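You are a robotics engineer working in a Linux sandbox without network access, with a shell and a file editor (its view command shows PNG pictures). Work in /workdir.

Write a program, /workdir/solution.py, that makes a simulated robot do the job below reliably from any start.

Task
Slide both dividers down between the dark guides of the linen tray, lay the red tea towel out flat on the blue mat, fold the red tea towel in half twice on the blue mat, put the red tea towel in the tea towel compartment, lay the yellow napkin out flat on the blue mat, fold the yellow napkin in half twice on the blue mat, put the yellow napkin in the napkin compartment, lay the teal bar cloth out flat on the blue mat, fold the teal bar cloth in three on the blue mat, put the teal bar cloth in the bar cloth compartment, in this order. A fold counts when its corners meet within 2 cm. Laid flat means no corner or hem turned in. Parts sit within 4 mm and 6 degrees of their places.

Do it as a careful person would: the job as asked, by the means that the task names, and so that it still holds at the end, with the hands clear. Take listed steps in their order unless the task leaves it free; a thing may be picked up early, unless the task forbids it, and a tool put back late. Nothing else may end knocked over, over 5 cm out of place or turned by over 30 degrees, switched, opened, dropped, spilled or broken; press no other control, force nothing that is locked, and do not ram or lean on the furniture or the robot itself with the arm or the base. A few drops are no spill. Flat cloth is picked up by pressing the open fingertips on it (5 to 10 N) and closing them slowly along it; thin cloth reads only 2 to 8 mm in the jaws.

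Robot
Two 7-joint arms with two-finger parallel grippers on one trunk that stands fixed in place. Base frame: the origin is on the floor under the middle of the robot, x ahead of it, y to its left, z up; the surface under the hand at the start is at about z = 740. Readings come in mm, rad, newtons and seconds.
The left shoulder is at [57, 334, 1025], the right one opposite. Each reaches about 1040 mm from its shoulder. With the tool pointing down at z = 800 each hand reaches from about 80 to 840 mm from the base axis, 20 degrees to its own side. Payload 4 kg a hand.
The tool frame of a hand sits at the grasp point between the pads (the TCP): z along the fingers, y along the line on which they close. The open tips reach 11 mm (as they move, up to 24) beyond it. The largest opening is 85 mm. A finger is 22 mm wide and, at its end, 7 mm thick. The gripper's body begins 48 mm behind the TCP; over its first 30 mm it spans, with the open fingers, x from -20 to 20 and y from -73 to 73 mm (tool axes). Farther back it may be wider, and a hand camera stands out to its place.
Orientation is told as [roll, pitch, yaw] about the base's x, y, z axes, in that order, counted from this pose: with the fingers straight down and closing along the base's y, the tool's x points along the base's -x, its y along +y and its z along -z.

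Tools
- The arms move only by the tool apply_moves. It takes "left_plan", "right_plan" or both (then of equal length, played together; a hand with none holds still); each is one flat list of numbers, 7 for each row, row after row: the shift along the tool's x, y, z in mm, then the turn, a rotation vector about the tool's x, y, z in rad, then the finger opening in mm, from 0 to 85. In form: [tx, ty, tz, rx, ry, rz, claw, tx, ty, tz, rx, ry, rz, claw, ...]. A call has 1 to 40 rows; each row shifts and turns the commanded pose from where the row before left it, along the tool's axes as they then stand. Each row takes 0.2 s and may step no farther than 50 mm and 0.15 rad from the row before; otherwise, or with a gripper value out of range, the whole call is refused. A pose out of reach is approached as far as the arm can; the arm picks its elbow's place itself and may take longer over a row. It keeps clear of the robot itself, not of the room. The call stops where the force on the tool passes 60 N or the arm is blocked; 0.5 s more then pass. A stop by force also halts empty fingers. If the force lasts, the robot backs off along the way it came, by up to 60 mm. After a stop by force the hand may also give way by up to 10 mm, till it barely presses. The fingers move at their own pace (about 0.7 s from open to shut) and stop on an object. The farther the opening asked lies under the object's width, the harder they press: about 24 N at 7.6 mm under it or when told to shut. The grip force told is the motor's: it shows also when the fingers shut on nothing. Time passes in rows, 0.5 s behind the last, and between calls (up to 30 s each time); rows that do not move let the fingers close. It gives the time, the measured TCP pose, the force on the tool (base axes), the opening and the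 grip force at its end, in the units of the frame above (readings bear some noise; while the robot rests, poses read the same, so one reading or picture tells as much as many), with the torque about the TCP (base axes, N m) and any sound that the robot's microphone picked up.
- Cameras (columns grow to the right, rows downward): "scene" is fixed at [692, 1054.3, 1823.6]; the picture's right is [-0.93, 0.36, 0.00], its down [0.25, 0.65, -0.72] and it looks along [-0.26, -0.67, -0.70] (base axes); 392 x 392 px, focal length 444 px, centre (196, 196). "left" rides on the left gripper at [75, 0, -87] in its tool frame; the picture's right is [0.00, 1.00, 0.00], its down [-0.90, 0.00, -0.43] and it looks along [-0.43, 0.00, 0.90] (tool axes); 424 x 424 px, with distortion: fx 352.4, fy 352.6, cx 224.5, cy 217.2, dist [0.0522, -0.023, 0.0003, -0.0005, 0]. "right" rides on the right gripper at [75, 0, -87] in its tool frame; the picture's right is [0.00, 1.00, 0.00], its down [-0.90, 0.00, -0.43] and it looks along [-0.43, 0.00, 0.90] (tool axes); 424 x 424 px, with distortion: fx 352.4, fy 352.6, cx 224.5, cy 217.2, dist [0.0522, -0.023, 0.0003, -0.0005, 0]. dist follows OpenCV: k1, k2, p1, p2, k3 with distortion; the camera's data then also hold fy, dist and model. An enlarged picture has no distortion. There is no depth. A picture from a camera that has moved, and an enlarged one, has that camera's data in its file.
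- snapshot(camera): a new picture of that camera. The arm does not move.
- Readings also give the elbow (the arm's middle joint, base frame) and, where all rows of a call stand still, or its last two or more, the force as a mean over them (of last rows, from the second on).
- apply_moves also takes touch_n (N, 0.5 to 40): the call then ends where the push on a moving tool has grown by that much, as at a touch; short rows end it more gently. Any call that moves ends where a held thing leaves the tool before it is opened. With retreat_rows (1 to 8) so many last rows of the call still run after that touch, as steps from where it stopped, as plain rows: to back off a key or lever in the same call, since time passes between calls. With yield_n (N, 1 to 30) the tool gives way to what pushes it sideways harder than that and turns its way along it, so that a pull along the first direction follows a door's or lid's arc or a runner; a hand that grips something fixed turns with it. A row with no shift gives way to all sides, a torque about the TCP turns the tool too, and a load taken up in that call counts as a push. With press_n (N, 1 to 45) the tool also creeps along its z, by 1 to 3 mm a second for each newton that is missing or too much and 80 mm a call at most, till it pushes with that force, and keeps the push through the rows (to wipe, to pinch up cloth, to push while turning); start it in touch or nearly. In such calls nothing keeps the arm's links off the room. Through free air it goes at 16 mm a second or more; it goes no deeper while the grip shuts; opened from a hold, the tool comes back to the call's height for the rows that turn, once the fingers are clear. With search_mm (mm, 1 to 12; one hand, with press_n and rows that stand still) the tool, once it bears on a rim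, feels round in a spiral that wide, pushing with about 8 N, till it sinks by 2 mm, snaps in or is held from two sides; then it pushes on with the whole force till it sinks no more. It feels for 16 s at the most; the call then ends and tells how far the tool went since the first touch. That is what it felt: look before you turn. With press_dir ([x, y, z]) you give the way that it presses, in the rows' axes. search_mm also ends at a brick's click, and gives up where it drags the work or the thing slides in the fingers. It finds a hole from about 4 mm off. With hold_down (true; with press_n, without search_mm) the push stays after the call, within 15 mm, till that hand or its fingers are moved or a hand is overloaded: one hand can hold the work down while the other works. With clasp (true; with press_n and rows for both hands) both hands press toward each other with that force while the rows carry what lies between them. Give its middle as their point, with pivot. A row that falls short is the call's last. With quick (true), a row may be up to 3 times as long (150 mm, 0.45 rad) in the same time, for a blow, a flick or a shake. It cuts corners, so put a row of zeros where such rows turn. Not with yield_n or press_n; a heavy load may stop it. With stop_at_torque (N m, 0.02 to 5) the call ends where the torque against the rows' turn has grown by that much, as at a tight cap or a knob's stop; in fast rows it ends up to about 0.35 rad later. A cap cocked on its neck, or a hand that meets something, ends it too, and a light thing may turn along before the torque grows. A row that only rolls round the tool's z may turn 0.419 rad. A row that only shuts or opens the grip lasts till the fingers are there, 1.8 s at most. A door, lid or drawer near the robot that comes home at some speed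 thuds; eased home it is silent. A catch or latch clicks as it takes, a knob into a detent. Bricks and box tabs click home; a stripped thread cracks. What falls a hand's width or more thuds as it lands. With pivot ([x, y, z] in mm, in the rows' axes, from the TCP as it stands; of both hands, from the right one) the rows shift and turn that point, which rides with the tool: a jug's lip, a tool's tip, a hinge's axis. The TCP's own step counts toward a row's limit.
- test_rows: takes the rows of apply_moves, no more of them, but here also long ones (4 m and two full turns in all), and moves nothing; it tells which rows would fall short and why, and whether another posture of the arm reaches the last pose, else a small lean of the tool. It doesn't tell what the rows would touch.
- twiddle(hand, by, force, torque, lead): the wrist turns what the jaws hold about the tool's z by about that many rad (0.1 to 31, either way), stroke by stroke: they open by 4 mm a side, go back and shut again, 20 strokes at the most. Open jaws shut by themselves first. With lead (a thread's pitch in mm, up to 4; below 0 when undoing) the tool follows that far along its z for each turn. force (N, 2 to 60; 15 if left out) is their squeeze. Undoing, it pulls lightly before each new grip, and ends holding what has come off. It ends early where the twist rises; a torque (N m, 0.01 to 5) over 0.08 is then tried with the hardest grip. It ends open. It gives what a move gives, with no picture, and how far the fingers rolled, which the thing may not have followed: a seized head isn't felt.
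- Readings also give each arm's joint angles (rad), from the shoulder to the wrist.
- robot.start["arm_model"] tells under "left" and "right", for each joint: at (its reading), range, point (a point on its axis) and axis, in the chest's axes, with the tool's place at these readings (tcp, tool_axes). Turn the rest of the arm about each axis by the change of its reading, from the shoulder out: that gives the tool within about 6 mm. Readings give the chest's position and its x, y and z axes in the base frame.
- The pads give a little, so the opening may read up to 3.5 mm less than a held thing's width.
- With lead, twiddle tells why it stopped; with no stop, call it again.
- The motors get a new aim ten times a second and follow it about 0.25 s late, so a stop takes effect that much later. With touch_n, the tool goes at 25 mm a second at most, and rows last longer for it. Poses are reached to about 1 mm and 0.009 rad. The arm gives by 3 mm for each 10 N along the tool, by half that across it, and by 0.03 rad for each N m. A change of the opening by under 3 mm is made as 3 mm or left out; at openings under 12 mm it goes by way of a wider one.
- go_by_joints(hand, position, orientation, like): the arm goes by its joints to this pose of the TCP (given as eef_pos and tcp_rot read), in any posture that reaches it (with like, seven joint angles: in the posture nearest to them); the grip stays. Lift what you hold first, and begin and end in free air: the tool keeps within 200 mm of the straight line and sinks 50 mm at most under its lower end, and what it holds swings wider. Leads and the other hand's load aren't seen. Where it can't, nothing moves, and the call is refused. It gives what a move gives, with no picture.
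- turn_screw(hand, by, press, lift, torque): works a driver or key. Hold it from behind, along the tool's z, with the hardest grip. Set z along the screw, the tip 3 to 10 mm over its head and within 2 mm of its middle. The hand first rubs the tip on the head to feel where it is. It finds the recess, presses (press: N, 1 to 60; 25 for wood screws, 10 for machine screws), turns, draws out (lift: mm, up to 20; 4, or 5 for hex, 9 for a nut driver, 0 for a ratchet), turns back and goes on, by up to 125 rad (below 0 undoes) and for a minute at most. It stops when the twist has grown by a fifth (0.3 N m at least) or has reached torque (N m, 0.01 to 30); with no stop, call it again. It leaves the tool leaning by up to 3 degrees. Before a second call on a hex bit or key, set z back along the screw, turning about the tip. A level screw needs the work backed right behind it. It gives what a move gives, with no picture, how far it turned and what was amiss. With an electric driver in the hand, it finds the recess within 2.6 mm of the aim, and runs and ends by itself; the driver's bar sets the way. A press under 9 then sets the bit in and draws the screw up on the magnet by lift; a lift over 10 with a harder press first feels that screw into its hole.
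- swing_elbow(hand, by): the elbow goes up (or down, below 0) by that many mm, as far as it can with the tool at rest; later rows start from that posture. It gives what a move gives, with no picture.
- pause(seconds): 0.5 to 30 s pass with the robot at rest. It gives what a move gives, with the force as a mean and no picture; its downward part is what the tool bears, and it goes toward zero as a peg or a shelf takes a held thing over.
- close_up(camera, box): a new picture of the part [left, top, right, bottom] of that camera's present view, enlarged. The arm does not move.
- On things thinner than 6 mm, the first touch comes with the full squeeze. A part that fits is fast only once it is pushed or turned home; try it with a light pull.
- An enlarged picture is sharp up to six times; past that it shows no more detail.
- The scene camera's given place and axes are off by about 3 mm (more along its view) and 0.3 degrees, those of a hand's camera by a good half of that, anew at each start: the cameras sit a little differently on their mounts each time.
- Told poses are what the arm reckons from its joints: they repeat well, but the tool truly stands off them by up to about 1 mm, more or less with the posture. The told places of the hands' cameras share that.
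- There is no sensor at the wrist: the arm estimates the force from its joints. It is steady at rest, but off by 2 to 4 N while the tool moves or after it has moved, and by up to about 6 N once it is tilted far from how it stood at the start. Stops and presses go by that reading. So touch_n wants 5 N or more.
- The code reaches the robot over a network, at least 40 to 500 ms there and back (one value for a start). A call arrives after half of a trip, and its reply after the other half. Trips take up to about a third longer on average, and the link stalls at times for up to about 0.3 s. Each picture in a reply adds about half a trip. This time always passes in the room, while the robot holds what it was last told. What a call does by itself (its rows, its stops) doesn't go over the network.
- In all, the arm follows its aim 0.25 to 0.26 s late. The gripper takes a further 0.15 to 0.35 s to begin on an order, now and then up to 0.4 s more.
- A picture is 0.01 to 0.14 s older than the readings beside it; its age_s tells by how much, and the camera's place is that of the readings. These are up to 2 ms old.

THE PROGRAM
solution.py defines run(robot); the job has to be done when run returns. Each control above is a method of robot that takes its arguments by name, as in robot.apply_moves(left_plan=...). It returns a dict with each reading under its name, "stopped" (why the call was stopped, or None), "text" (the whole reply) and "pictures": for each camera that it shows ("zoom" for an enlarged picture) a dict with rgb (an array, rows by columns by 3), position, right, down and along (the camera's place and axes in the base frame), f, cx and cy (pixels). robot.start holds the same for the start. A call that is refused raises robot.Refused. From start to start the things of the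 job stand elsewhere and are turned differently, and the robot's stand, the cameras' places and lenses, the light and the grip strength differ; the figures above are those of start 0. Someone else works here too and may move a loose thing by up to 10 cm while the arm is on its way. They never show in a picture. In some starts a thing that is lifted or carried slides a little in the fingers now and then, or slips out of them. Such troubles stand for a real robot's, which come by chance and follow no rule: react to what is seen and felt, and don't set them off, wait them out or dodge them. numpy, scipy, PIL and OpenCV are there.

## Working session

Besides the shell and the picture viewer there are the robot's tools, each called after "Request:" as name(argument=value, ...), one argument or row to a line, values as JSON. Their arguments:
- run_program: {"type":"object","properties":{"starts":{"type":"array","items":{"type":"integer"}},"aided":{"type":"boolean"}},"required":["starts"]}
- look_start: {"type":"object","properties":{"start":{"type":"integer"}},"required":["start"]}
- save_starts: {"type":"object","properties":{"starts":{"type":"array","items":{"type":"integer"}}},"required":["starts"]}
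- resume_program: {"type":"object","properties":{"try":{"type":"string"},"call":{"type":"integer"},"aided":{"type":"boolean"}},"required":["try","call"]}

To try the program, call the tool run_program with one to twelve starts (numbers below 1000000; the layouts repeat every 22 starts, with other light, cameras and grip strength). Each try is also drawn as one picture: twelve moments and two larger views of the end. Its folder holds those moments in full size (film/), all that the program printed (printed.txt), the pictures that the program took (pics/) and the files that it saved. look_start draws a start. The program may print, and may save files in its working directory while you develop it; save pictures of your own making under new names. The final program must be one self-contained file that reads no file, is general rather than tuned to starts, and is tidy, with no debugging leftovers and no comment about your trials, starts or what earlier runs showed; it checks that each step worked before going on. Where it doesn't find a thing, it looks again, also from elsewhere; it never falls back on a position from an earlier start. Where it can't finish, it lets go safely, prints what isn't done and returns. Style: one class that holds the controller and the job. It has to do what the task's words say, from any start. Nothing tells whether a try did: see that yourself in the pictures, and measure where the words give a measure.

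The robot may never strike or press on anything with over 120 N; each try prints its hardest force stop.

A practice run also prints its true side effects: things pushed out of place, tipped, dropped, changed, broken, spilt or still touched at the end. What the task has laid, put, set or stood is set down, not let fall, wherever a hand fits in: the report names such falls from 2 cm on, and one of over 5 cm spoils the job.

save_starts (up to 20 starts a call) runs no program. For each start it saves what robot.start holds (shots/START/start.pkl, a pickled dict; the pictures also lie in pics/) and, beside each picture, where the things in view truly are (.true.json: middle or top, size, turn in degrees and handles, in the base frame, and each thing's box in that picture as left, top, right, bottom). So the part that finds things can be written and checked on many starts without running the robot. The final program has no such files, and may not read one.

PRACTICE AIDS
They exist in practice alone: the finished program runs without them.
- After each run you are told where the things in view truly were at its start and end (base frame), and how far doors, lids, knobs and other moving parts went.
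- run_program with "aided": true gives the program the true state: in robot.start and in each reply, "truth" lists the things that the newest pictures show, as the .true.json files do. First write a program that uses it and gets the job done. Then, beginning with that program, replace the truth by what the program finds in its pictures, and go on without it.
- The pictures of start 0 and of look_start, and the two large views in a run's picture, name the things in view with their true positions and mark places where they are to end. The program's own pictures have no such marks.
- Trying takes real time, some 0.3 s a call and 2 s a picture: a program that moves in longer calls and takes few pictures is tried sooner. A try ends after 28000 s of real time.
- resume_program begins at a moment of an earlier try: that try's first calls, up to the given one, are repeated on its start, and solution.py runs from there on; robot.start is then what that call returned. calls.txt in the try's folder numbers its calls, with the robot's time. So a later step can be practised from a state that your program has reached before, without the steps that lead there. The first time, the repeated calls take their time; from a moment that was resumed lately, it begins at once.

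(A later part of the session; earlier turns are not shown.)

```bash
cd /workdir; for d in runs/062_start*; do echo $d $(grep -c "< slide_in False" $d/log.txt) $(grep -c "< slide_in True" $d/log.txt); done; sed -n 33,45p runs/062_start100/log.txt | cut -c1-260; echo; sed -n 66,86p runs/062_start100/log.txt | cut -c1-260;  echo; sed -n 108,120p runs/062_start100/log.txt | cut -c1-260; echo;  sed -n 141,158p runs/062_start100/log.txt | cut -c1-260; echo; sed -n 28,40p runs/062_start101/log.txt | cut -c1-260; sed -n 61,63p runs/062_start101/log.txt | cut -c1-360;  sed -n 123,145p runs/062_start101/log.txt | cut -c1-260; grep -n -A22 "def slide_in" dev/p3_061.txt
```

```text
runs/062_start100 3 1
runs/062_start101 3 1
runs/062_start102 0 2
runs/062_start103 0 2
runs/062_start105 0 2
runs/062_start106 0 2
runs/062_start111 0 2
runs/062_start116 2 2
runs/062_start96 0 2
runs/062_start97 0 2
runs/062_start98 0 2
runs/062_start99 0 2
[ 44    87  103] > slide_in [0, 0] [ 586.64 -411.16  768.  ] -4.71
[ 45    93  114]     . apply 28  r[ 588 -412  879] w6.0 F[-0.4  0.8  0.2] j[-0.2  0.7 -0.1  1.4  0.1  1.  -1.5]
[ 46    94  116]     . apply 1  r[ 586 -413  856] w6.0 F[-0.4  0.3  0. ] j[-0.2  0.7 -0.1  1.5  0.2  1.  -1.6]
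[ 46    94  116] > tray_has_moved
[ 47    94  116] < tray_has_moved False
[ 48    96  119]     . apply 5 {'touch_n': 8} r[ 586 -413  834] w6.0 F[0.1 0.4 0.5] j[-0.2  0.7 -0.1  1.5  0.2  0.9 -1.6]
[ 49    96  120]     . apply 1  r[ 586 -412  833] w6.0 F[ 0.5 -0.3  0.4] j[-0.2  0.7 -0.1  1.5  0.2  0.9 -1.6]
[ 50    97  121]     . apply 1  r[ 587 -412  834] w6.0 F[-0.1 -2.9 -0.6] j[-0.2  0.7 -0.1  1.5  0.2  0.9 -1.6]
[ 51    98  122]     . apply 1  r[ 586 -412  834] w6.0 F[-0.2 -6.5  1. ] j[-0.2  0.7 -0.1  1.5  0.2  0.9 -1.6]
[ 52   100  125]     . apply 11 {'touch_n': 9} r[ 587 -413  821] w6.0 F[-0.3 -2.3 -1. ] j[-0.2  0.8 -0.1  1.5  0.1  0.9 -1.5] stopped in row 6 (right hand): the force on the tool changed by as much as was asked; the commanded pose now lies on the row's line, a
[ 53   101  127]     . apply 3 {'press_n': 8} r[ 588 -414  820] w6.0 F[-1.6 -3.5  6.7] j[-0.2  0.8 -0.1  1.5  0.1  0.9 -1.5]
[ 54   102  129]     . apply 3  r[ 586 -411  875] w6.0 F[ 0.1 -0.8 -1. ] j[-0.2  0.7 -0.1  1.4  0.1  1.  -1.5]
[ 54   102  129] < slide_in False

[ 73   130  166] > slide_in [0, 0] [ 586.64 -411.16  768.  ] -4.71
[ 74   136  177]     . apply 28  r[ 587 -411  879] w6.0 F[-0.9  1.  -0.2] j[-0.1  0.7  0.1  1.4 -0.1  1.  -1.3]
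[ 75   137  178]     . apply 1  r[ 587 -413  857] w6.0 F[-0.3  0.2 -0.4] j[-0.   0.7  0.2  1.5 -0.   0.9 -1.4]
[ 75   137  178] > tray_has_moved
[ 76   137  179] < tray_has_moved False
[ 77   139  181]     . apply 5 {'touch_n': 8} r[ 586 -414  833] w6.0 F[-0.8  1.1 -0.5] j[-0.   0.7  0.2  1.5 -0.1  0.9 -1.4]
[ 78   140  183]     . apply 1  r[ 587 -412  834] w6.0 F[-1.5  0.5  0. ] j[-0.   0.7  0.1  1.5 -0.   0.9 -1.4]
[ 79   141  184]     . apply 1  r[ 587 -410  834] w6.0 F[-2.3  0.4  0. ] j[-0.   0.7  0.1  1.5 -0.   0.9 -1.4]
[ 80   141  185]     . apply 1  r[ 587 -409  833] w6.0 F[-2.8  0.   0. ] j[-0.   0.7  0.1  1.5 -0.   0.9 -1.4]
[ 81   142  187]     . apply 1  r[ 587 -407  833] w6.0 F[-3.3  0.3 -0.7] j[-0.   0.7  0.2  1.5 -0.   0.9 -1.4]
[ 82   143  188]     . apply 1  r[ 587 -405  834] w6.0 F[-2.   1.4 -0.3] j[-0.   0.7  0.1  1.5 -0.   0.9 -1.4]
[ 83   144  190]     . apply 1  r[ 586 -405  833] w6.0 F[-2.5  0.8 -0.3] j[-0.   0.7  0.1  1.5 -0.   0.9 -1.4]
[ 84   145  191]     . apply 1  r[ 586 -405  833] w6.0 F[-1.8 -0.4  0. ] j[-0.   0.7  0.1  1.5 -0.   0.9 -1.4]
[ 85   145  193]     . apply 1  r[ 586 -405  834] w6.0 F[-2.2 -3.4  0.2] j[-0.   0.7  0.2  1.5 -0.   0.9 -1.4]
[ 86   146  194]     . apply 1  r[ 587 -403  834] w6.0 F[-3.5 -6.7  3.1] j[-0.   0.7  0.2  1.5 -0.   0.9 -1.4]
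[ 87   149  200]     . apply 11 {'touch_n': 9} r[ 586 -406  794] w6.0 F[-1.2 -1.3  1.4] j[-0.1  0.8  0.1  1.5 -0.1  0.8 -1.3] stopped in row 11 (right hand): the force on the tool changed by as much as was asked; the commanded pose now lies on the row's line, 
[ 88   150  202]     . apply 3 {'press_n': 8} r[ 586 -406  794] w6.0 F[-3.4 -0.6  8.2] j[-0.1  0.8  0.1  1.5 -0.1  0.8 -1.3]
[ 89   152  204]     . apply 1  r[ 586 -406  794] w26.0 F[-0.9  0.   1. ] j[-0.1  0.8  0.1  1.5 -0.1  0.8 -1.3]
[ 90   153  205]     . apply 2  r[ 586 -406  850] w26.0 F[-0.8  0.9 -0.8] j[-0.1  0.7  0.1  1.5 -0.1  0.9 -1.4]
[ 90   153  205] > is_seated [ 586.64 -411.16  768.  ] -4.71
[ 91   154  208]     . apply 4  l[ 400  410 1067] w25.5 F[-0.2  0.1 -2.7] j[-0.8  0.1 -0.7  1.7  0.1  1.4 -1.4] r[ 587 -321  858] w0.0 F[-0.5  0.7 -0.3] j[ 0.1  0.7  0.1  1.5 -0.1  1.  -1.5]

[110   180  253] > slide_in [0, -0.20] [ 405.64 -411.44  768.  ] -4.71
[111   183  258]     . apply 11  r[ 404 -415  878] w6.0 F[0.2 1.4 0.8] j[-0.4  0.4  0.1  2.  -0.3  0.8 -1. ]
[112   184  260]     . apply 1  r[ 406 -420  856] w6.0 F[-1.   0.8 -0.2] j[-0.3  0.4  0.1  2.  -0.2  0.7 -1. ]
[112   184  260] > tray_has_moved
[113   184  262] < tray_has_moved False
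[114   186  264]     . apply 5 {'touch_n': 8} r[ 405 -418  833] w6.0 F[-0.7  0.3 -0.7] j[-0.3  0.5  0.1  2.1 -0.2  0.7 -1. ]
[115   187  265]     . apply 1  r[ 405 -417  833] w6.0 F[-0.7  0.2 -0.6] j[-0.3  0.5  0.1  2.1 -0.3  0.7 -1. ]
[116   187  266]     . apply 1  r[ 406 -417  833] w6.0 F[-0.6 -2.7 -0.5] j[-0.3  0.5  0.1  2.1 -0.2  0.7 -1. ]
[117   188  268]     . apply 1  r[ 406 -416  834] w6.0 F[-0.7 -5.4 -0.6] j[-0.3  0.5  0.1  2.1 -0.2  0.7 -1. ]
[118   190  272]     . apply 11 {'touch_n': 9} r[ 405 -416  814] w6.0 F[-1.3 -0.7  2.7] j[-0.4  0.5  0.   2.1 -0.3  0.6 -0.9] stopped in row 7 (right hand): the force on the tool changed by as much as was asked; the commanded pose now lies on the row's line, a
[119   191  274]     . apply 3 {'press_n': 8} r[ 406 -416  814] w6.0 F[-1.5 -0.4  7.8] j[-0.4  0.5  0.   2.1 -0.3  0.6 -0.9]
[120   192  277]     . apply 3  r[ 405 -416  871] w6.0 F[-0.3  0.9 -0.6] j[-0.4  0.4  0.1  2.  -0.3  0.8 -0.9]
[120   192  277] < slide_in False

[139   221  327] > slide_in [0, 0] [ 405.64 -411.44  768.  ] -4.71
[140   227  336]     . apply 28  r[ 406 -411  881] w6.0 F[-1.4  1.1  0.1] j[ 0.   0.3  0.3  2.1 -0.2  0.8 -1.2]
[141   228  338]     . apply 1  r[ 406 -413  856] w6.0 F[-0.9  1.4  0.3] j[ 0.1  0.4  0.4  2.1 -0.1  0.6 -1.2]
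[141   228  338] > tray_has_moved
[142   228  338] < tray_has_moved False
[143   230  341]     . apply 5 {'touch_n': 8} r[ 405 -414  833] w6.0 F[-0.6  0.2 -0.2] j[ 0.1  0.4  0.3  2.1 -0.1  0.6 -1.2]
[144   230  342]     . apply 1  r[ 406 -412  834] w6.0 F[-1.   0.5 -0.5] j[ 0.1  0.4  0.3  2.1 -0.1  0.6 -1.2]
[145   231  343]     . apply 1  r[ 406 -411  834] w6.0 F[-1.  -1.2 -0.7] j[ 0.1  0.4  0.3  2.1 -0.1  0.6 -1.2]
[146   232  345]     . apply 1  r[ 406 -410  833] w6.0 F[-0.9 -4.8  0.7] j[ 0.1  0.4  0.3  2.1 -0.1  0.6 -1.2]
[147   234  348]     . apply 11 {'touch_n': 9} r[ 406 -411  814] w6.0 F[-0.8  1.3  1.3] j[-0.   0.5  0.3  2.1 -0.2  0.5 -1.1] stopped in row 7 (right hand): the force on the tool changed by as much as was asked; the commanded pose now lies on the row's line, a
[148   235  350]     . apply 3 {'press_n': 8} r[ 406 -412  814] w6.0 F[-2.2  1.9  8. ] j[-0.   0.5  0.2  2.1 -0.2  0.5 -1.1]
[149   237  352]     . apply 3  r[ 405 -412  871] w6.0 F[-1.4  0.  -0.6] j[-0.   0.4  0.3  2.1 -0.2  0.7 -1.2]
[149   237  352] < slide_in False
[149   237  352] > stand_divider right [0, 0] [440.69 -60.   762.  ] -4.71
[150   238  354]     . apply 9  r[ 424 -232  871] w0.0 F[-0.8 -0.3  0.1] j[ 0.5  0.4  0.3  2.  -0.1  0.8 -1.7] stopped in row 5 (right hand): the held thing left the tool; the commanded pose is now the measured one
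[151   239  355]     . apply 1  r[ 424 -232  871] w29.9 F[-0.8  0.  -0.1] j[ 0.5  0.4  0.3  2.  -0.1  0.8 -1.7]
[152   240  356]     . apply 2  r[ 424 -232  931] w29.9 F[-0.9  0.3 -0.6] j[ 0.5  0.3  0.3  1.9 -0.1  0.9 -1.7]
[152   240  356] > tray_has_moved

[ 39    80   92] > slide_in [0, 0] [ 585.35 -510.83  768.  ] -4.71
[ 40    86  103]     . apply 28  r[ 586 -512  880] w5.9 F[ 2.7  1.4 -0.8] j[-0.4  0.7 -0.1  1.3  0.1  1.1 -1.3]
[ 41    87  105]     . apply 1  r[ 586 -513  856] w5.9 F[ 1.9 -0.3 -1.5] j[-0.3  0.7 -0.1  1.4  0.1  1.  -1.3]
[ 41    87  105] > tray_has_moved
[ 42    87  106] < tray_has_moved False
[ 43    89  108]     . apply 5 {'touch_n': 8} r[ 585 -513  833] w5.9 F[0.8 0.8 0.6] j[-0.3  0.8 -0.   1.4  0.1  0.9 -1.3]
[ 44    90  110]     . apply 1  r[ 586 -512  834] w5.9 F[ 0.6  0.3 -0.2] j[-0.3  0.8 -0.   1.4  0.1  0.9 -1.3]
[ 45    91  111]     . apply 1  r[ 585 -510  834] w5.9 F[ 0.6 -1.9 -0.4] j[-0.3  0.8 -0.   1.4  0.1  0.9 -1.4]
[ 46    92  113]     . apply 1  r[ 586 -511  834] w5.9 F[ 0.7 -3.9 -0.5] j[-0.3  0.8 -0.   1.4  0.1  0.9 -1.4]
[ 47    94  117]     . apply 11 {'touch_n': 9} r[ 585 -510  813] w5.9 F[0.  1.3 0.8] j[-0.4  0.8 -0.1  1.4  0.1  0.9 -1.3] stopped in row 8 (right hand): the force on the tool changed by as much as was asked; the commanded pose now lies on the row's line, as f
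[ 48    95  119]     . apply 3 {'press_n': 8} r[ 585 -510  813] w5.9 F[-0.8  2.5  7. ] j[-0.4  0.8 -0.1  1.4  0.1  0.9 -1.3]
[ 49    97  121]     . apply 3  r[ 585 -511  868] w5.9 F[-0.1  2.2 -3.9] j[-0.4  0.7 -0.1  1.3  0.1  1.1 -1.3]
[ 49    97  121] < slide_in False
[ 68   125  159] > slide_in [0, 0] [ 585.35 -510.83  768.  ] -4.71
[ 69   129  164]     . apply 28  r[ 534 -356  877] w0.0 F[ 1.1  1.4 -1.4] j[-0.1  0.6 -0.1  1.7  0.1  0.9 -0.5] heard: thud stopped in row 19 (right hand): the held thing left the tool; the commanded pose is now the measured one
[ 69   129  164] < slide_in False
[131   241  332] > slide_in [0, 0] [ 585.18 -510.42  768.  ] -4.71
[132   248  341]     . apply 28  r[ 587 -510  879] w5.9 F[ 0.3  2.7 -2.7] j[-0.7  0.9 -0.8  1.3  0.7  1.2 -1.7]
[133   248  343]     . apply 1  r[ 585 -512  857] w5.9 F[ 2.3  1.6 -1.6] j[-0.7  0.9 -0.8  1.4  0.7  1.2 -1.8]
[133   248  343] > tray_has_moved
[134   248  344] < tray_has_moved False
[135   251  346]     . apply 5 {'touch_n': 8} r[ 586 -513  833] w0.0 F[-0.1  1.8 -0.8] j[-0.7  0.9 -0.8  1.4  0.8  1.1 -1.8] stopped in row 5 (right hand): the held thing left the tool; the commanded pose is now the measured one
[136   252  347]     . apply 1  r[ 585 -510  834] w0.0 F[ 0.3  1.2 -1.5] j[-0.7  0.9 -0.8  1.4  0.8  1.1 -1.8]
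[137   252  348]     . apply 1  r[ 585 -509  833] w0.0 F[ 0.6  0.8 -0.9] j[-0.7  0.9 -0.8  1.4  0.8  1.1 -1.8]
[138   253  349]     . apply 1  r[ 586 -509  834] w0.0 F[ 0.9  0.8 -1.5] j[-0.7  0.9 -0.8  1.4  0.7  1.1 -1.8]
[139   254  350]     . apply 1  r[ 586 -506  832] w0.0 F[ 1.6  0.3 -0.5] j[-0.7  0.9 -0.8  1.4  0.7  1.1 -1.8]
[140   255  351]     . apply 1  r[ 585 -506  834] w0.0 F[ 2.   0.8 -0.9] j[-0.7  0.9 -0.8  1.4  0.7  1.1 -1.8]
[141   256  352]     . apply 1  r[ 585 -505  834] w0.0 F[ 1.6  0.6 -1. ] j[-0.7  0.9 -0.8  1.4  0.7  1.1 -1.8]
[142   257  353]     . apply 1  r[ 586 -503  834] w0.0 F[ 1.9  1.2 -0.6] j[-0.7  0.9 -0.8  1.4  0.7  1.1 -1.8]
[143   258  354]     . apply 1  r[ 585 -502  833] w0.0 F[ 1.2  0.4 -1.4] j[-0.7  0.9 -0.8  1.4  0.7  1.1 -1.8]
[144   259  354]     . apply 1  r[ 586 -500  834] w0.0 F[ 0.7 -0.1 -1.3] j[-0.7  0.9 -0.8  1.4  0.7  1.1 -1.8]
[145   260  357]     . apply 11 {'touch_n': 9} r[ 586 -503  831] w0.0 F[ 0.6 -0.4 -2.3] j[-0.7  0.9 -0.8  1.4  0.7  1.1 -1.8] stopped in row 4 (right hand): the force on the tool changed by as much as was asked; the commanded pose now lies on the row's line, a
[146   261  358]     . apply 1  r[ 585 -502  831] w25.9 F[ 0.1  0.1 -2. ] j[-0.7  0.9 -0.8  1.4  0.7  1.1 -1.8]
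[147   262  359]     . apply 2  r[ 584 -503  891] w25.9 F[ 0.6  1.8 -3. ] j[-0.7  0.9 -0.8  1.3  0.7  1.2 -1.7]
[147   262  359] > is_seated [ 585.18 -510.42  768.  ] -4.71
[148   264  362]     . apply 4  l[ 398  400 1066] w25.5 F[-2.3 -0.6 -1.5] j[ 0.2  0.1  0.4  1.7 -0.   1.4 -1.3] r[ 585 -420  857] w0.0 F[0.8 1.2 0.1] j[-0.6  0.9 -0.8  1.4  0.7  1.1 -1.9]
[149   267  366]     . apply 11 {'touch_n': 8} r[ 586 -421  806] w0.0 F[0.7 0.6 0.9] j[-0.6  0.9 -0.8  1.5  0.7  1.  -1.9]
[150   268  367]     . apply 2  r[ 585 -421  856] w0.0 F[ 2.  0. -2.] j[-0.6  0.9 -0.8  1.4  0.7  1.1 -1.9]
[150   268  367] < is_seated False
209:    def slide_in(self, hold, seat, yaw):
210-        """Lower the held divider between its guides, one end first.  True if it is home."""
211-        def at(shift, height, tilt):
212-            return {"right": self.holding(hold, seat + [*shift * heading(yaw), height], yaw, tilt)}
213-
214-        if not self.move(at(-3, 80, 0.07), at(-3, 62, 0.07)) or self.tray_has_moved():
215-            return False
216-        self.move(at(-3, 39, 0.07), step=5, touch_n=8)
217-        touched = not self.move(at(5.5, 39, 0.07), step=1.2, touch_n=6)
218-        shift = (self.pose("right")[:2] - at(0, 39, 0.07)["right"][:2]) @ heading(yaw) - (2.6 if touched else 2.0)
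219-        self.move(at(shift, 39, 0.07), at(shift, 24, 0), at(shift, -8, 0), step=5, touch_n=9)
220-        if self.holds(["right"]):
221-            self.set_fingers(["right"], 0, 0, 0, press_n=8)
222-        if self.holds(["right"]) and self.pose("right")[2] > seat[2] + 12:
223-            self.nudge(["right"], [0, 0, 60], step=25)
224-            return False
225-        self.let_go(["right"], 26)
226-        return self.is_seated(seat, yaw)
227-
228-    def is_seated(self, seat, yaw):
229-        """Feel whether a divider's top edge is level with the rim near both of its ends."""
230-        for way in (1, -1):
231-            pose = self.holding((90 * way, 0), seat + [0, 0, DIVIDER[2] / 2 - 2], yaw)
```

```bash
cd /workdir; grep -A14 "> slide_in" runs/062_start116/log.txt | grep -v tray_has | cut -c1-200
```

```text
[ 67   130  158] > slide_in [0, -0.40] [ 585.04 -209.92  768.  ] -1.57
[ 68   136  169]     . apply 28  r[ 584 -200  877] w6.0 F[-0.7 -0.7 -0.1] j[ 0.2  0.9 -0.5  1.2  0.7  1.4  0.8]
[ 69   138  170]     . apply 1  r[ 585 -198  856] w6.0 F[-0.7  0.3 -0.6] j[ 0.2  0.9 -0.5  1.3  0.7  1.3  0.8]
[ 70   138  172] < slide_in False
[ 70   138  172] > stand_divider right [0, -0.40] [439.74 120.28 762.  ] -1.57
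[ 71   141  177]     . apply 9  r[440 130 871] w6.0 F[-1.3  0.1 -1. ] j[ 0.9  1.2 -0.4  0.6  0.6  1.8  0.5]
[ 72   142  178]     . apply 2  r[440 130 822] w6.0 F[-1.6  0.4 -2. ] j[ 0.9  1.2 -0.4  0.6  0.6  1.7  0.4]
[ 73   145  182]     . apply 9 {'touch_n': 8} r[440 130 786] w6.0 F[-1.7 -0.6 -0.1] j[ 0.9  1.3 -0.5  0.7  0.6  1.7  0.4] stopped in row 9 (right hand): the force on the tool changed by as much as was
[ 74   146  184]     . apply 3 {'press_n': 5} r[440 129 786] w6.0 F[-1.7  0.9  4.4] j[ 0.9  1.3 -0.5  0.7  0.6  1.7  0.4]
[ 75   148  186]     . apply 1  r[440 129 786] w30.0 F[-1.7 -0.6 -0.4] j[ 0.9  1.3 -0.5  0.7  0.6  1.7  0.4]
[ 76   149  187]     . apply 2  r[439 128 842] w30.0 F[-2.7 -1.4 -0.9] j[ 0.9  1.2 -0.5  0.6  0.6  1.8  0.4]
--
[ 89   175  217] > slide_in [0, 0] [ 585.04 -209.92  768.  ] -1.57
[ 90   177  220]     . apply 9  r[ 586 -210  878] w6.0 F[-1.7  0.3 -0.9] j[-0.1  0.8 -0.6  1.4  0.5  1.1  1. ]
[ 91   178  222]     . apply 1  r[ 585 -208  857] w6.0 F[-1.7 -0.2  0.5] j[-0.2  0.8 -0.7  1.4  0.5  1.   1. ]
[ 93   180  226]     . apply 5 {'touch_n': 8} r[ 585 -208  833] w6.0 F[-2.2  0.6 -0.3] j[-0.2  0.8 -0.6  1.5  0.5  1.   1. ]
[ 94   181  227]     . apply 1  r[ 585 -209  834] w6.0 F[-2.   1.1 -0.6] j[-0.2  0.8 -0.6  1.5  0.5  1.   1. ]
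[ 95   182  229]     . apply 1  r[ 585 -212  834] w6.0 F[-1.8  0.3 -0.5] j[-0.2  0.9 -0.6  1.5  0.5  1.   1. ]
[ 96   183  231]     . apply 1  r[ 585 -212  833] w6.0 F[-1.7  0.3  0.2] j[-0.2  0.8 -0.6  1.5  0.5  1.   1. ]
[ 97   184  233]     . apply 1  r[ 586 -214  833] w6.0 F[-0.9  0.7 -0.2] j[-0.2  0.8 -0.6  1.5  0.5  1.   1. ]
[ 98   185  235]     . apply 1  r[ 585 -214  834] w6.0 F[ 0.4  0.6 -0.3] j[-0.2  0.8 -0.6  1.5  0.5  1.   1. ]
[ 99   186  236]     . apply 1  r[ 585 -214  834] w6.0 F[0.1 3.7 0.6] j[-0.2  0.9 -0.7  1.5  0.5  1.   1. ]
[100   187  238]     . apply 1  r[ 585 -215  834] w6.0 F[-0.2  6.2  1. ] j[-0.2  0.8 -0.7  1.5  0.5  1.   1. ]
[101   190  248]     . apply 11 {'touch_n': 9} r[ 585 -212  794] w6.0 F[-1.4  1.3  0.4] j[-0.1  0.9 -0.6  1.5  0.6  0.9  0.9] stopped in row 11 (right hand): the force on the tool changed by as much a
[102   192  251]     . apply 3 {'press_n': 8} r[ 585 -212  794] w6.0 F[-3.6  0.2  9.2] j[-0.1  0.9 -0.6  1.5  0.6  0.9  0.9]
--
[130   240  325] > slide_in [-80, -0.40] [ 404.04 -209.84  768.  ] -1.57
[131   247  337]     . apply 29  r[ 405 -121  878] w6.0 F[-2.   0.5 -0.7] j[ 0.5  0.6 -0.4  1.7  0.5  1.2  0.5]
[132   248  339]     . apply 1  r[ 404 -117  861] w6.0 F[-2.2 -1.4 -0.3] j[ 0.5  0.6 -0.4  1.7  0.5  1.1  0.5]
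[133   248  341] < slide_in False
[133   248  341] > stand_divider right [-80, -0.40] [439.74 120.28 762.  ] -1.57
[134   251  346]     . apply 8  r[437 206 873] w6.0 F[-1.1 -0.7  0.2] j[ 1.   1.2 -0.3  0.5  0.5  1.7  0.4]
[135   252  348]     . apply 2  r[438 206 846] w6.0 F[-1.5 -0.5 -0.6] j[ 1.   1.4 -0.3  0.   0.5  1.9  0.6] right hand out of reach, approached as far as the arm can: row 2 (row 2: joint 4 at its end 
[136   254  350]     . apply 1  r[439 206 847] w30.0 F[-1.7 -0.7 -0.1] j[ 1.   1.4 -0.3  0.   0.5  1.9  0.6]
[137   255  352]     . apply 2  r[438 206 858] w30.0 F[-2.3 -0.4 -0.5] j[ 1.   1.4 -0.3  0.   0.5  2.   0.6] right hand out of reach, approached as far as the arm can: row 1 (row 1: joint 4 at its end
[139   262  359]     . apply 25  l[ 329  231 1056] w85.2 F[ 0.6 -1.1 -1.2] j[-1.  -0.1 -1.3  1.8 -0.1  1.3 -1.8] r[ 330   10 1057] w84.8 F[-0.5  1.9 -1.2] j[ 1.   0.3  0.2  1.5 -0.1  1.4 -2.4]
[142   265  364]     . apply 4  l[ 469  230 1056] w85.2 F[-1.1 -2.1 -0.4] j[-0.5  0.5 -1.1  1.5  0.4  1.4 -2.2] r[ 469   11 1056] w84.8 F[-1.9  1.6 -0.1] j[ 0.8  0.5  0.2  1.1 -0.1  1.5 -2.2]
--
[150   280  381] > slide_in [0, 0] [ 404.04 -209.84  768.  ] -1.57
[151   282  385]     . apply 8  r[ 405 -210  879] w6.0 F[-0.7  1.8  0.3] j[-0.1  0.4 -0.6  2.   0.3  0.8  0.9]
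[152   283  386]     . apply 1  r[ 404 -207  856] w6.0 F[-2.1  2.4  0.9] j[-0.2  0.5 -0.6  2.1  0.3  0.7  1. ]
[154   286  390]     . apply 5 {'touch_n': 8} r[ 404 -208  833] w6.0 F[-1.3  1.8  1.5] j[-0.1  0.5 -0.5  2.1  0.3  0.6  0.9]
[155   286  391]     . apply 1  r[ 404 -210  834] w6.0 F[-1.1  1.8  0.3] j[-0.1  0.5 -0.5  2.1  0.4  0.6  0.9]
[156   288  393]     . apply 1  r[ 404 -211  834] w6.0 F[-1.7  1.1  1.3] j[-0.1  0.5 -0.6  2.1  0.3  0.6  0.9]
[157   289  395]     . apply 1  r[ 404 -213  833] w6.0 F[-1.2  1.2  1. ] j[-0.1  0.5 -0.5  2.1  0.4  0.6  0.9]
[158   290  396]     . apply 1  r[ 404 -213  834] w6.0 F[-0.3  1.8  1.2] j[-0.1  0.5 -0.5  2.1  0.3  0.6  0.9]
[159   291  398]     . apply 1  r[ 404 -214  834] w6.0 F[-0.4  4.2  2.2] j[-0.1  0.5 -0.5  2.1  0.3  0.6  0.9]
[160   292  399]     . apply 1  r[ 404 -214  834] w6.0 F[-0.7  7.6  1.5] j[-0.1  0.5 -0.5  2.1  0.3  0.6  0.9]
[161   295  404]     . apply 11 {'touch_n': 9} r[ 404 -211  794] w6.0 F[-1.8  5.2  1.6] j[ 0.   0.6 -0.4  2.1  0.5  0.5  0.8] stopped in row 11 (right hand): the force on the tool changed by as much a
[162   296  406]     . apply 3 {'press_n': 8} r[ 404 -211  794] w6.0 F[-1.9  5.4  8.3] j[ 0.   0.6 -0.4  2.1  0.5  0.5  0.8]
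[163   298  408]     . apply 1  r[ 404 -211  794] w26.0 F[-1.8  2.1  1.1] j[ 0.   0.6 -0.4  2.1  0.5  0.5  0.8]
```

```bash
cd /workdir; for d in runs/062_start{96,97,98,99,102,103,105,106,111}; do echo $d; awk '/> slide_in/{p=1; print substr($0,1,100)} /is_seated|< slide_in/{p=0} p && /apply/ {printf "%s ", substr($0, index($0,"r["), 46); n++; if (n%4==0) printf "\n"} /< slide_in/{printf "\n"}' $d/log.txt; done | sed 's/ j\[[^r]*//g' | cut -c1-200 | head -80
```

```text
runs/062_start96
[ 39    76   95] > slide_in [0, 0] [ 585.28 -459.11  768.  ] -4.71
r[ 586 -459  879] w5.9 F[ 0.9 -0.1 -2.2]r[ 586 -461  858] w5.9 F[ 0.5  0.4 -1.8]r[ 584 -462  832] w5.9 F[-0.9 -0.7 -0.4]r[ 585 -461  834] w5.9 F[-1.2 -2.2 -1.9]
r[ 584 -461  834] w5.9 F[-0.4 -5.8 -1.7]r[ 586 -452  833] w5.9 F[-0.6  0.  -0.3]r[ 585 -455  833] w5.9 F[ 0.3 -0.2 -2.4]r[ 584 -454  833] w5.9 F[ 0.9 -1.5 -2.6]
r[ 586 -453  834] w5.9 F[-0.8 -1.3 -1.2]r[ 586 -452  833] w5.9 F[-1.   0.4 -0.7]r[ 585 -452  833] w5.9 F[-0.3 -2.  -0.6]r[ 585 -452  834] w5.9 F[ 0.3 -6.4 -1. ]
r[ 587 -454  794] w5.9 F[ 1.2 -1.3  0.7]r[ 587 -454  794] w5.9 F[-1.5 -0.5  8.8]r[ 586 -454  794] w25.9 F[ 1.3 -0.1  0.2]r[ 586 -455  849] w25.9 F[-1.3 -0.1 -2.2]

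[ 78   133  176] > slide_in [0, 0] [ 404.28 -459.02  768.  ] -4.71
r[ 404 -459  878] w5.9 F[ 0.2  0.8 -1.8]r[ 405 -461  856] w5.9 F[-0.7 -1.  -0.3]r[ 404 -461  833] w5.9 F[ 0.3  0.1 -1.3]r[ 405 -459  834] w5.9 F[-0.8 -0.6 -1.6]
r[ 404 -458  833] w5.9 F[ 0.1 -0.2 -0.6]r[ 404 -457  834] w5.9 F[-0.2  0.5 -0.3]r[ 405 -456  833] w5.9 F[-0.1  0.4 -1.5]r[ 404 -454  834] w5.9 F[-0.9 -0.9 -1.4]
r[ 404 -454  833] w5.9 F[-1.8 -4.  -0.3]r[ 404 -453  834] w5.9 F[-0.5 -5.3  0. ]r[ 405 -455  795] w5.9 F[ 0.2 -2.7  0.2]r[ 405 -455  795] w5.9 F[-1.8 -3.9  8.5]
r[ 405 -455  795] w25.9 F[-0.6 -0.8 -0.4]r[ 404 -454  851] w25.9 F[-1.7  0.8 -0.6]
runs/062_start97
[ 39    77   92] > slide_in [0, 0] [ 585.43 -409.7   768.  ] -4.71
r[ 586 -411  878] w6.1 F[ 2.1  0.4 -1. ]r[ 585 -411  857] w6.1 F[ 3.2 -1.5 -1.6]r[ 585 -412  833] w6.1 F[ 5.   0.6 -1. ]r[ 586 -410  834] w6.1 F[ 4.5  0.1 -2. ]
r[ 585 -408  834] w6.1 F[ 4.6  0.9 -2.2]r[ 585 -408  833] w6.1 F[ 4.2  1.1 -0.9]r[ 585 -408  834] w6.1 F[ 3.8 -2.9 -1.8]r[ 586 -407  834] w6.1 F[ 2.9 -3.8 -1.8]
r[ 585 -404  834] w6.1 F[ 2.8 -5.8  0.7]r[ 586 -402  794] w6.1 F[2.6 1.6 1.7]r[ 586 -402  793] w6.1 F[1.5 1.  7.6]r[ 586 -402  793] w26.1 F[2.3 0.9 0.5]
r[ 585 -402  850] w26.1 F[ 5.  -0.4 -1.3]
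[ 73   126  164] > slide_in [0, -0.20] [ 404.43 -410.14  768.  ] -4.71
r[ 405 -415  879] w6.1 F[ 4.7 -0.1 -1.7]r[ 406 -417  856] w6.1 F[ 1.8  0.  -1.6]r[ 403 -418  832] w6.1 F[2.8 1.  0.6]
r[ 405 -416  834] w6.1 F[ 2.5  0.4 -0.9]r[ 404 -413  834] w6.1 F[ 3.7  0.3 -1.2]r[ 405 -414  832] w6.1 F[ 3.8  0.9 -0.3]r[ 404 -410  834] w6.1 F[ 3.8  0.9 -0.1]
r[ 404 -410  834] w6.1 F[3.1 1.  0.7]r[ 405 -408  832] w6.1 F[3.2 0.2 0.4]r[ 404 -408  834] w6.1 F[ 4.9  0.4 -0.7]r[ 404 -407  833] w6.1 F[ 3.2  0.6 -0.8]
r[ 404 -406  834] w6.1 F[ 3.9 -2.2 -0.2]r[ 405 -409  793] w6.1 F[ 2.4 -0.1  2. ]r[ 405 -409  793] w6.1 F[ 1.6 -2.1  8.5]r[ 405 -409  793] w26.1 F[1.8 0.3 1.2]
r[ 405 -408  850] w26.1 F[ 1.7  0.5 -1.4]
runs/062_start98
[ 39    93  108] > slide_in [0, 0] [ 635.44 -559.81  768.  ] -4.71
r[ 634 -560  879] w6.1 F[ 1.   0.2 -0.3]r[ 635 -562  857] w6.1 F[ 0.8 -0.5 -1.3]r[ 636 -562  833] w6.1 F[ 0.4 -0.6  0. ]r[ 636 -561  834] w6.1 F[ 1.3  0.7 -0.9]
r[ 635 -558  833] w6.1 F[ 1.5 -0.3  0.3]r[ 635 -558  833] w6.1 F[ 1.3 -0.6  0.6]r[ 635 -556  834] w6.1 F[ 1.1 -0.2 -0.2]r[ 636 -554  833] w6.1 F[ 1.1  0.9 -0.7]
r[ 636 -554  834] w6.1 F[0.6 1.  0.6]r[ 635 -553  833] w6.1 F[-0.1 -2.1  0.6]r[ 636 -553  834] w6.1 F[ 0.9 -5.2  0.8]r[ 635 -556  794] w6.1 F[ 1.7 -3.6  2.3]
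r[ 635 -556  794] w6.1 F[ 0.2 -4.4  7.4]r[ 635 -556  794] w25.9 F[ 1.5 -0.5  1.2]r[ 635 -554  850] w25.9 F[ 0.2  0.3 -0.4]
[ 75   161  197] > slide_in [0, -0.40] [ 454.44 -559.99  768.  ] -4.71
r[ 454 -569  878] w6.1 F[ 1.9 -1.8 -0.6]
r[ 455 -572  856] w6.1 F[ 0.6 -1.3 -0.2]r[ 454 -571  831] w6.1 F[ 0.  -0.7  0.1]r[ 455 -570  832] w6.1 F[ 0.3 -1.2 -0.7]r[ 454 -568  832] w6.1 F[ 0.6 -2.  -0.6]
r[ 454 -568  834] w6.1 F[ 1.4 -3.7 -0.9]r[ 454 -568  832] w6.1 F[ 0.1 -4.7  1.9]r[ 454 -566  833] w6.1 F[ 0.9 -6.3  0.1]r[ 454 -569  792] w6.1 F[ 1.5 -2.   0.6]
r[ 454 -569  792] w6.1 F[ 0.  -2.6  8.3]r[ 454 -569  792] w25.9 F[ 1.3 -0.8  0.5]r[ 455 -568  848] w25.9 F[ 0.4 -1.3 -0.6]
runs/062_start99
[ 39    76  102] > slide_in [0, 0] [ 585.6  -410.58  768.  ] -4.71
r[ 586 -410  879] w6.1 F[ 0.3 -0.4 -0.9]r[ 586 -413  857] w6.1 F[ 1.1 -0.5  0.3]r[ 585 -413  832] w6.1 F[ 0.7 -0.2  0.7]r[ 586 -411  833] w6.1 F[ 0.  -0.5 -0.2]
r[ 586 -410  834] w6.1 F[ 0.2 -0.3 -0.1]r[ 586 -408  834] w6.1 F[ 1.  -1.4  0.3]r[ 586 -408  834] w6.1 F[ 1.9 -3.9  0.7]r[ 586 -408  834] w6.1 F[ 1.4 -6.5  1.5]
r[ 585 -411  794] w6.1 F[-0.4 -1.2  0.6]r[ 586 -411  794] w6.1 F[-2.7 -0.8  8.8]r[ 586 -411  794] w26.1 F[ 0.1 -0.3  0. ]r[ 586 -412  849] w26.1 F[-0.7 -0.9  0.4]

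[ 72   124  175] > slide_in [0, -0.20] [ 404.6 -410.5  768. ] -4.71
r[ 406 -415  877] w6.1 F[ 0.4 -0.1 -1.2]r[ 404 -418  857] w6.1 F[ 1.   0.  -0.8]r[ 404 -418  833] w6.1 F[ 0.  -0.4 -1.3]r[ 405 -416  833] w6.1 F[ 0.1 -0.6 -1.4]
r[ 405 -414  834] w6.1 F[ 0.2 -0.6 -1.6]r[ 404 -413  832] w6.1 F[ 0.   0.  -1.2]r[ 404 -411  834] w6.1 F[-0.7  0.2 -1.9]r[ 405 -410  834] w6.1 F[-0.7  0.3 -1.6]
r[ 404 -409  833] w6.1 F[-0.6  0.1 -1.8]r[ 404 -409  833] w6.1 F[-0.4  0.1 -1.9]r[ 405 -407  833] w6.1 F[-1.5 -0.9 -1.3]r[ 404 -407  833] w6.1 F[-0.4 -2.7 -1.4]
r[ 405 -410  794] w6.1 F[-0.8 -0.5  1.5]r[ 405 -410  794] w6.1 F[-1.7 -2.2  7.8]r[ 405 -410  794] w26.1 F[-0.9  0.6  0.6]r[ 404 -408  851] w26.1 F[-1.   0.1 -0.7]

runs/062_start102
[ 39    85  101] > slide_in [0, 0] [ 585.73 -510.1   768.  ] -4.71
r[ 588 -510  877] w5.9 F[ 1.   0.6 -1.6]r[ 585 -512  858] w5.9 F[ 1.8  0.2 -0.6]r[ 586 -512  833] w5.9 F[ 1.3 -0.7 -1.1]r[ 586 -510  833] w5.9 F[ 1.8 -0.2 -2.1]
r[ 586 -510  833] w5.9 F[ 2.  -3.2 -1.4]r[ 585 -510  834] w5.9 F[ 0.5 -6.6  0.1]r[ 586 -513  804] w5.9 F[ 0.1 -2.   1.6]r[ 586 -513  804] w5.9 F[-1.9 -1.   8. ]
r[ 586 -513  804] w26.1 F[ 0.4 -0.8  1.4]r[ 587 -514  861] w26.1 F[ 1.  -0.1 -1.2]
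[ 78   151  190] > slide_in [0, 0] [ 404.73 -510.78  768.  ] -4.71
r[ 404 -512  879] w5.9 F[ 1.8  1.5 -1.7]r[ 405 -513  856] w5.9 F[0.3 0.1 1.5]
r[ 405 -513  834] w5.9 F[0.8 0.9 0.5]r[ 405 -511  834] w5.9 F[ 0.7 -0.4  0.2]r[ 405 -510  834] w5.9 F[ 0.4 -2.3 -0.2]r[ 405 -508  834] w5.9 F[ 0.7 -1.8 -0.1]
r[ 405 -507  833] w5.9 F[ 0.6 -1.5  0. ]r[ 405 -506  833] w5.9 F[ 0.6 -2.5 -0.5]r[ 404 -504  834] w5.9 F[ 1.3 -2.1  0.6]r[ 405 -504  834] w5.9 F[ 0.9 -1.5  1.3]
r[ 405 -503  834] w5.9 F[ 1.2 -3.6  2.2]r[ 404 -503  834] w5.9 F[ 1.2 -7.4  2.6]r[ 405 -506  794] w5.9 F[ 1.9 -2.3  0.4]r[ 405 -506  794] w5.9 F[-0.2 -3.6  8.2]
r[ 405 -506  794] w26.1 F[ 1.  -0.2 -0.8]r[ 405 -504  850] w26.1 F[-0.4 -0.5 -0.1]
runs/062_start103
[ 39    89  104] > slide_in [0, 0] [ 586.03 -509.38  768.  ] -4.71
r[ 585 -508  878] w5.9 F[ 0.1  0.8 -0.5]r[ 586 -511  856] w5.9 F[0.4 0.4 0. ]r[ 586 -512  833] w5.9 F[ 0.4 -0.3  1.7]r[ 586 -511  835] w5.9 F[-0.6  0.2  0.7]
r[ 586 -508  833] w5.9 F[-0.2  0.3  1.5]r[ 586 -507  834] w5.9 F[-0.1  0.4  0.9]r[ 587 -505  834] w5.9 F[0.  0.7 1.7]r[ 585 -505  834] w5.9 F[0.2 0.  1.1]
r[ 586 -505  833] w5.9 F[-0.1 -2.6  1.6]r[ 586 -504  834] w5.9 F[ 0.2 -6.9  2.4]r[ 587 -506  793] w5.9 F[ 1.3 -2.7  0.4]r[ 587 -506  793] w5.9 F[-0.5 -4.2  6.9]
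r[ 587 -506  793] w26.0 F[ 0.5 -0.5  0.3]r[ 586 -504  849] w26.0 F[ 0.4 -0.8 -0.6]
[ 74   151  189] > slide_in [0, 0] [ 405.03 -509.73  768.  ] -4.71
r[ 404 -509  881] w5.9 F[ 0.1  0.  -0.1]r[ 405 -511  856] w5.9 F[0.4 1.7 2.2]
r[ 406 -512  834] w5.9 F[0.3 0.4 0. ]r[ 405 -510  833] w5.9 F[ 0.6 -0.7  0.6]r[ 405 -509  833] w5.9 F[-0.6 -1.3  1.1]r[ 405 -507  834] w5.9 F[-0.3 -0.3  0.8]
r[ 405 -506  834] w5.9 F[-0.7  0.4  0.4]r[ 405 -506  833] w5.9 F[0.2 0.6 1. ]r[ 404 -503  833] w5.9 F[0.8 0.6 1.4]r[ 406 -502  834] w5.9 F[0.9 0.2 1.7]
r[ 406 -502  833] w5.9 F[ 0.5 -1.1  0.9]r[ 405 -501  834] w5.9 F[-0.6 -3.2  2.8]r[ 405 -504  793] w5.9 F[-0.7 -3.9  2.1]r[ 405 -504  793] w5.9 F[-0.7 -3.1  8.4]
r[ 405 -504  793] w26.0 F[-0.4 -1.   1.6]r[ 404 -503  851] w26.0 F[-0.1 -0.3  0.4]
runs/062_start105
[ 39    79   91] > slide_in [0, 0] [ 585.1  -509.14  768.  ] -4.71
r[ 586 -510  881] w6.1 F[-1.   1.8 -0.7]r[ 585 -512  857] w6.1 F[ 0.8 -1.   0.5]r[ 585 -512  832] w6.1 F[-1.5  0.   3.5]r[ 586 -509  834] w6.1 F[-0.9 -1.5  0.2]
r[ 585 -508  833] w6.1 F[ 0.  -1.5  0.4]r[ 585 -506  834] w6.1 F[-1.3 -2.3  0.5]r[ 585 -506  834] w6.1 F[0.2 0.4 1.4]r[ 586 -504  833] w6.1 F[-0.1 -0.1 -0.1]
r[ 586 -503  834] w6.1 F[-1.1  0.6  1.1]r[ 585 -503  833] w6.1 F[-0.3 -1.   2.1]r[ 584 -503  834] w6.1 F[ 1.3 -5.3  2.3]r[ 585 -500  834] w6.1 F[ 0.1 -7.8  0.3]
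r[ 586 -503  795] w6.1 F[ 0.9 -1.7  3.8]r[ 586 -503  795] w6.1 F[-0.7 -1.   9. ]r[ 586 -503  795] w25.9 F[ 1.  -0.8  3.4]r[ 586 -503  852] w25.9 F[ 2.3  0.6 -0.6]

[ 76   134  167] > slide_in [0, -0.20] [ 404.1  -508.95  768.  ] -4.71
r[ 404 -515  878] w6.1 F[0.7 1.  0.8]r[ 405 -516  856] w6.1 F[0.2 0.3 1.5]r[ 403 -517  832] w6.1 F[-0.9 -1.1  1.8]r[ 405 -514  834] w6.1 F[-1.5 -1.8  1.7]
r[ 405 -513  832] w6.1 F[ 0.7 -0.4  0.4]r[ 404 -512  834] w6.1 F[0.4 0.4 0.1]r[ 404 -511  834] w6.1 F[ 0.2 -1.2  0.8]r[ 404 -511  834] w6.1 F[-0.5 -5.1  0.5]
```

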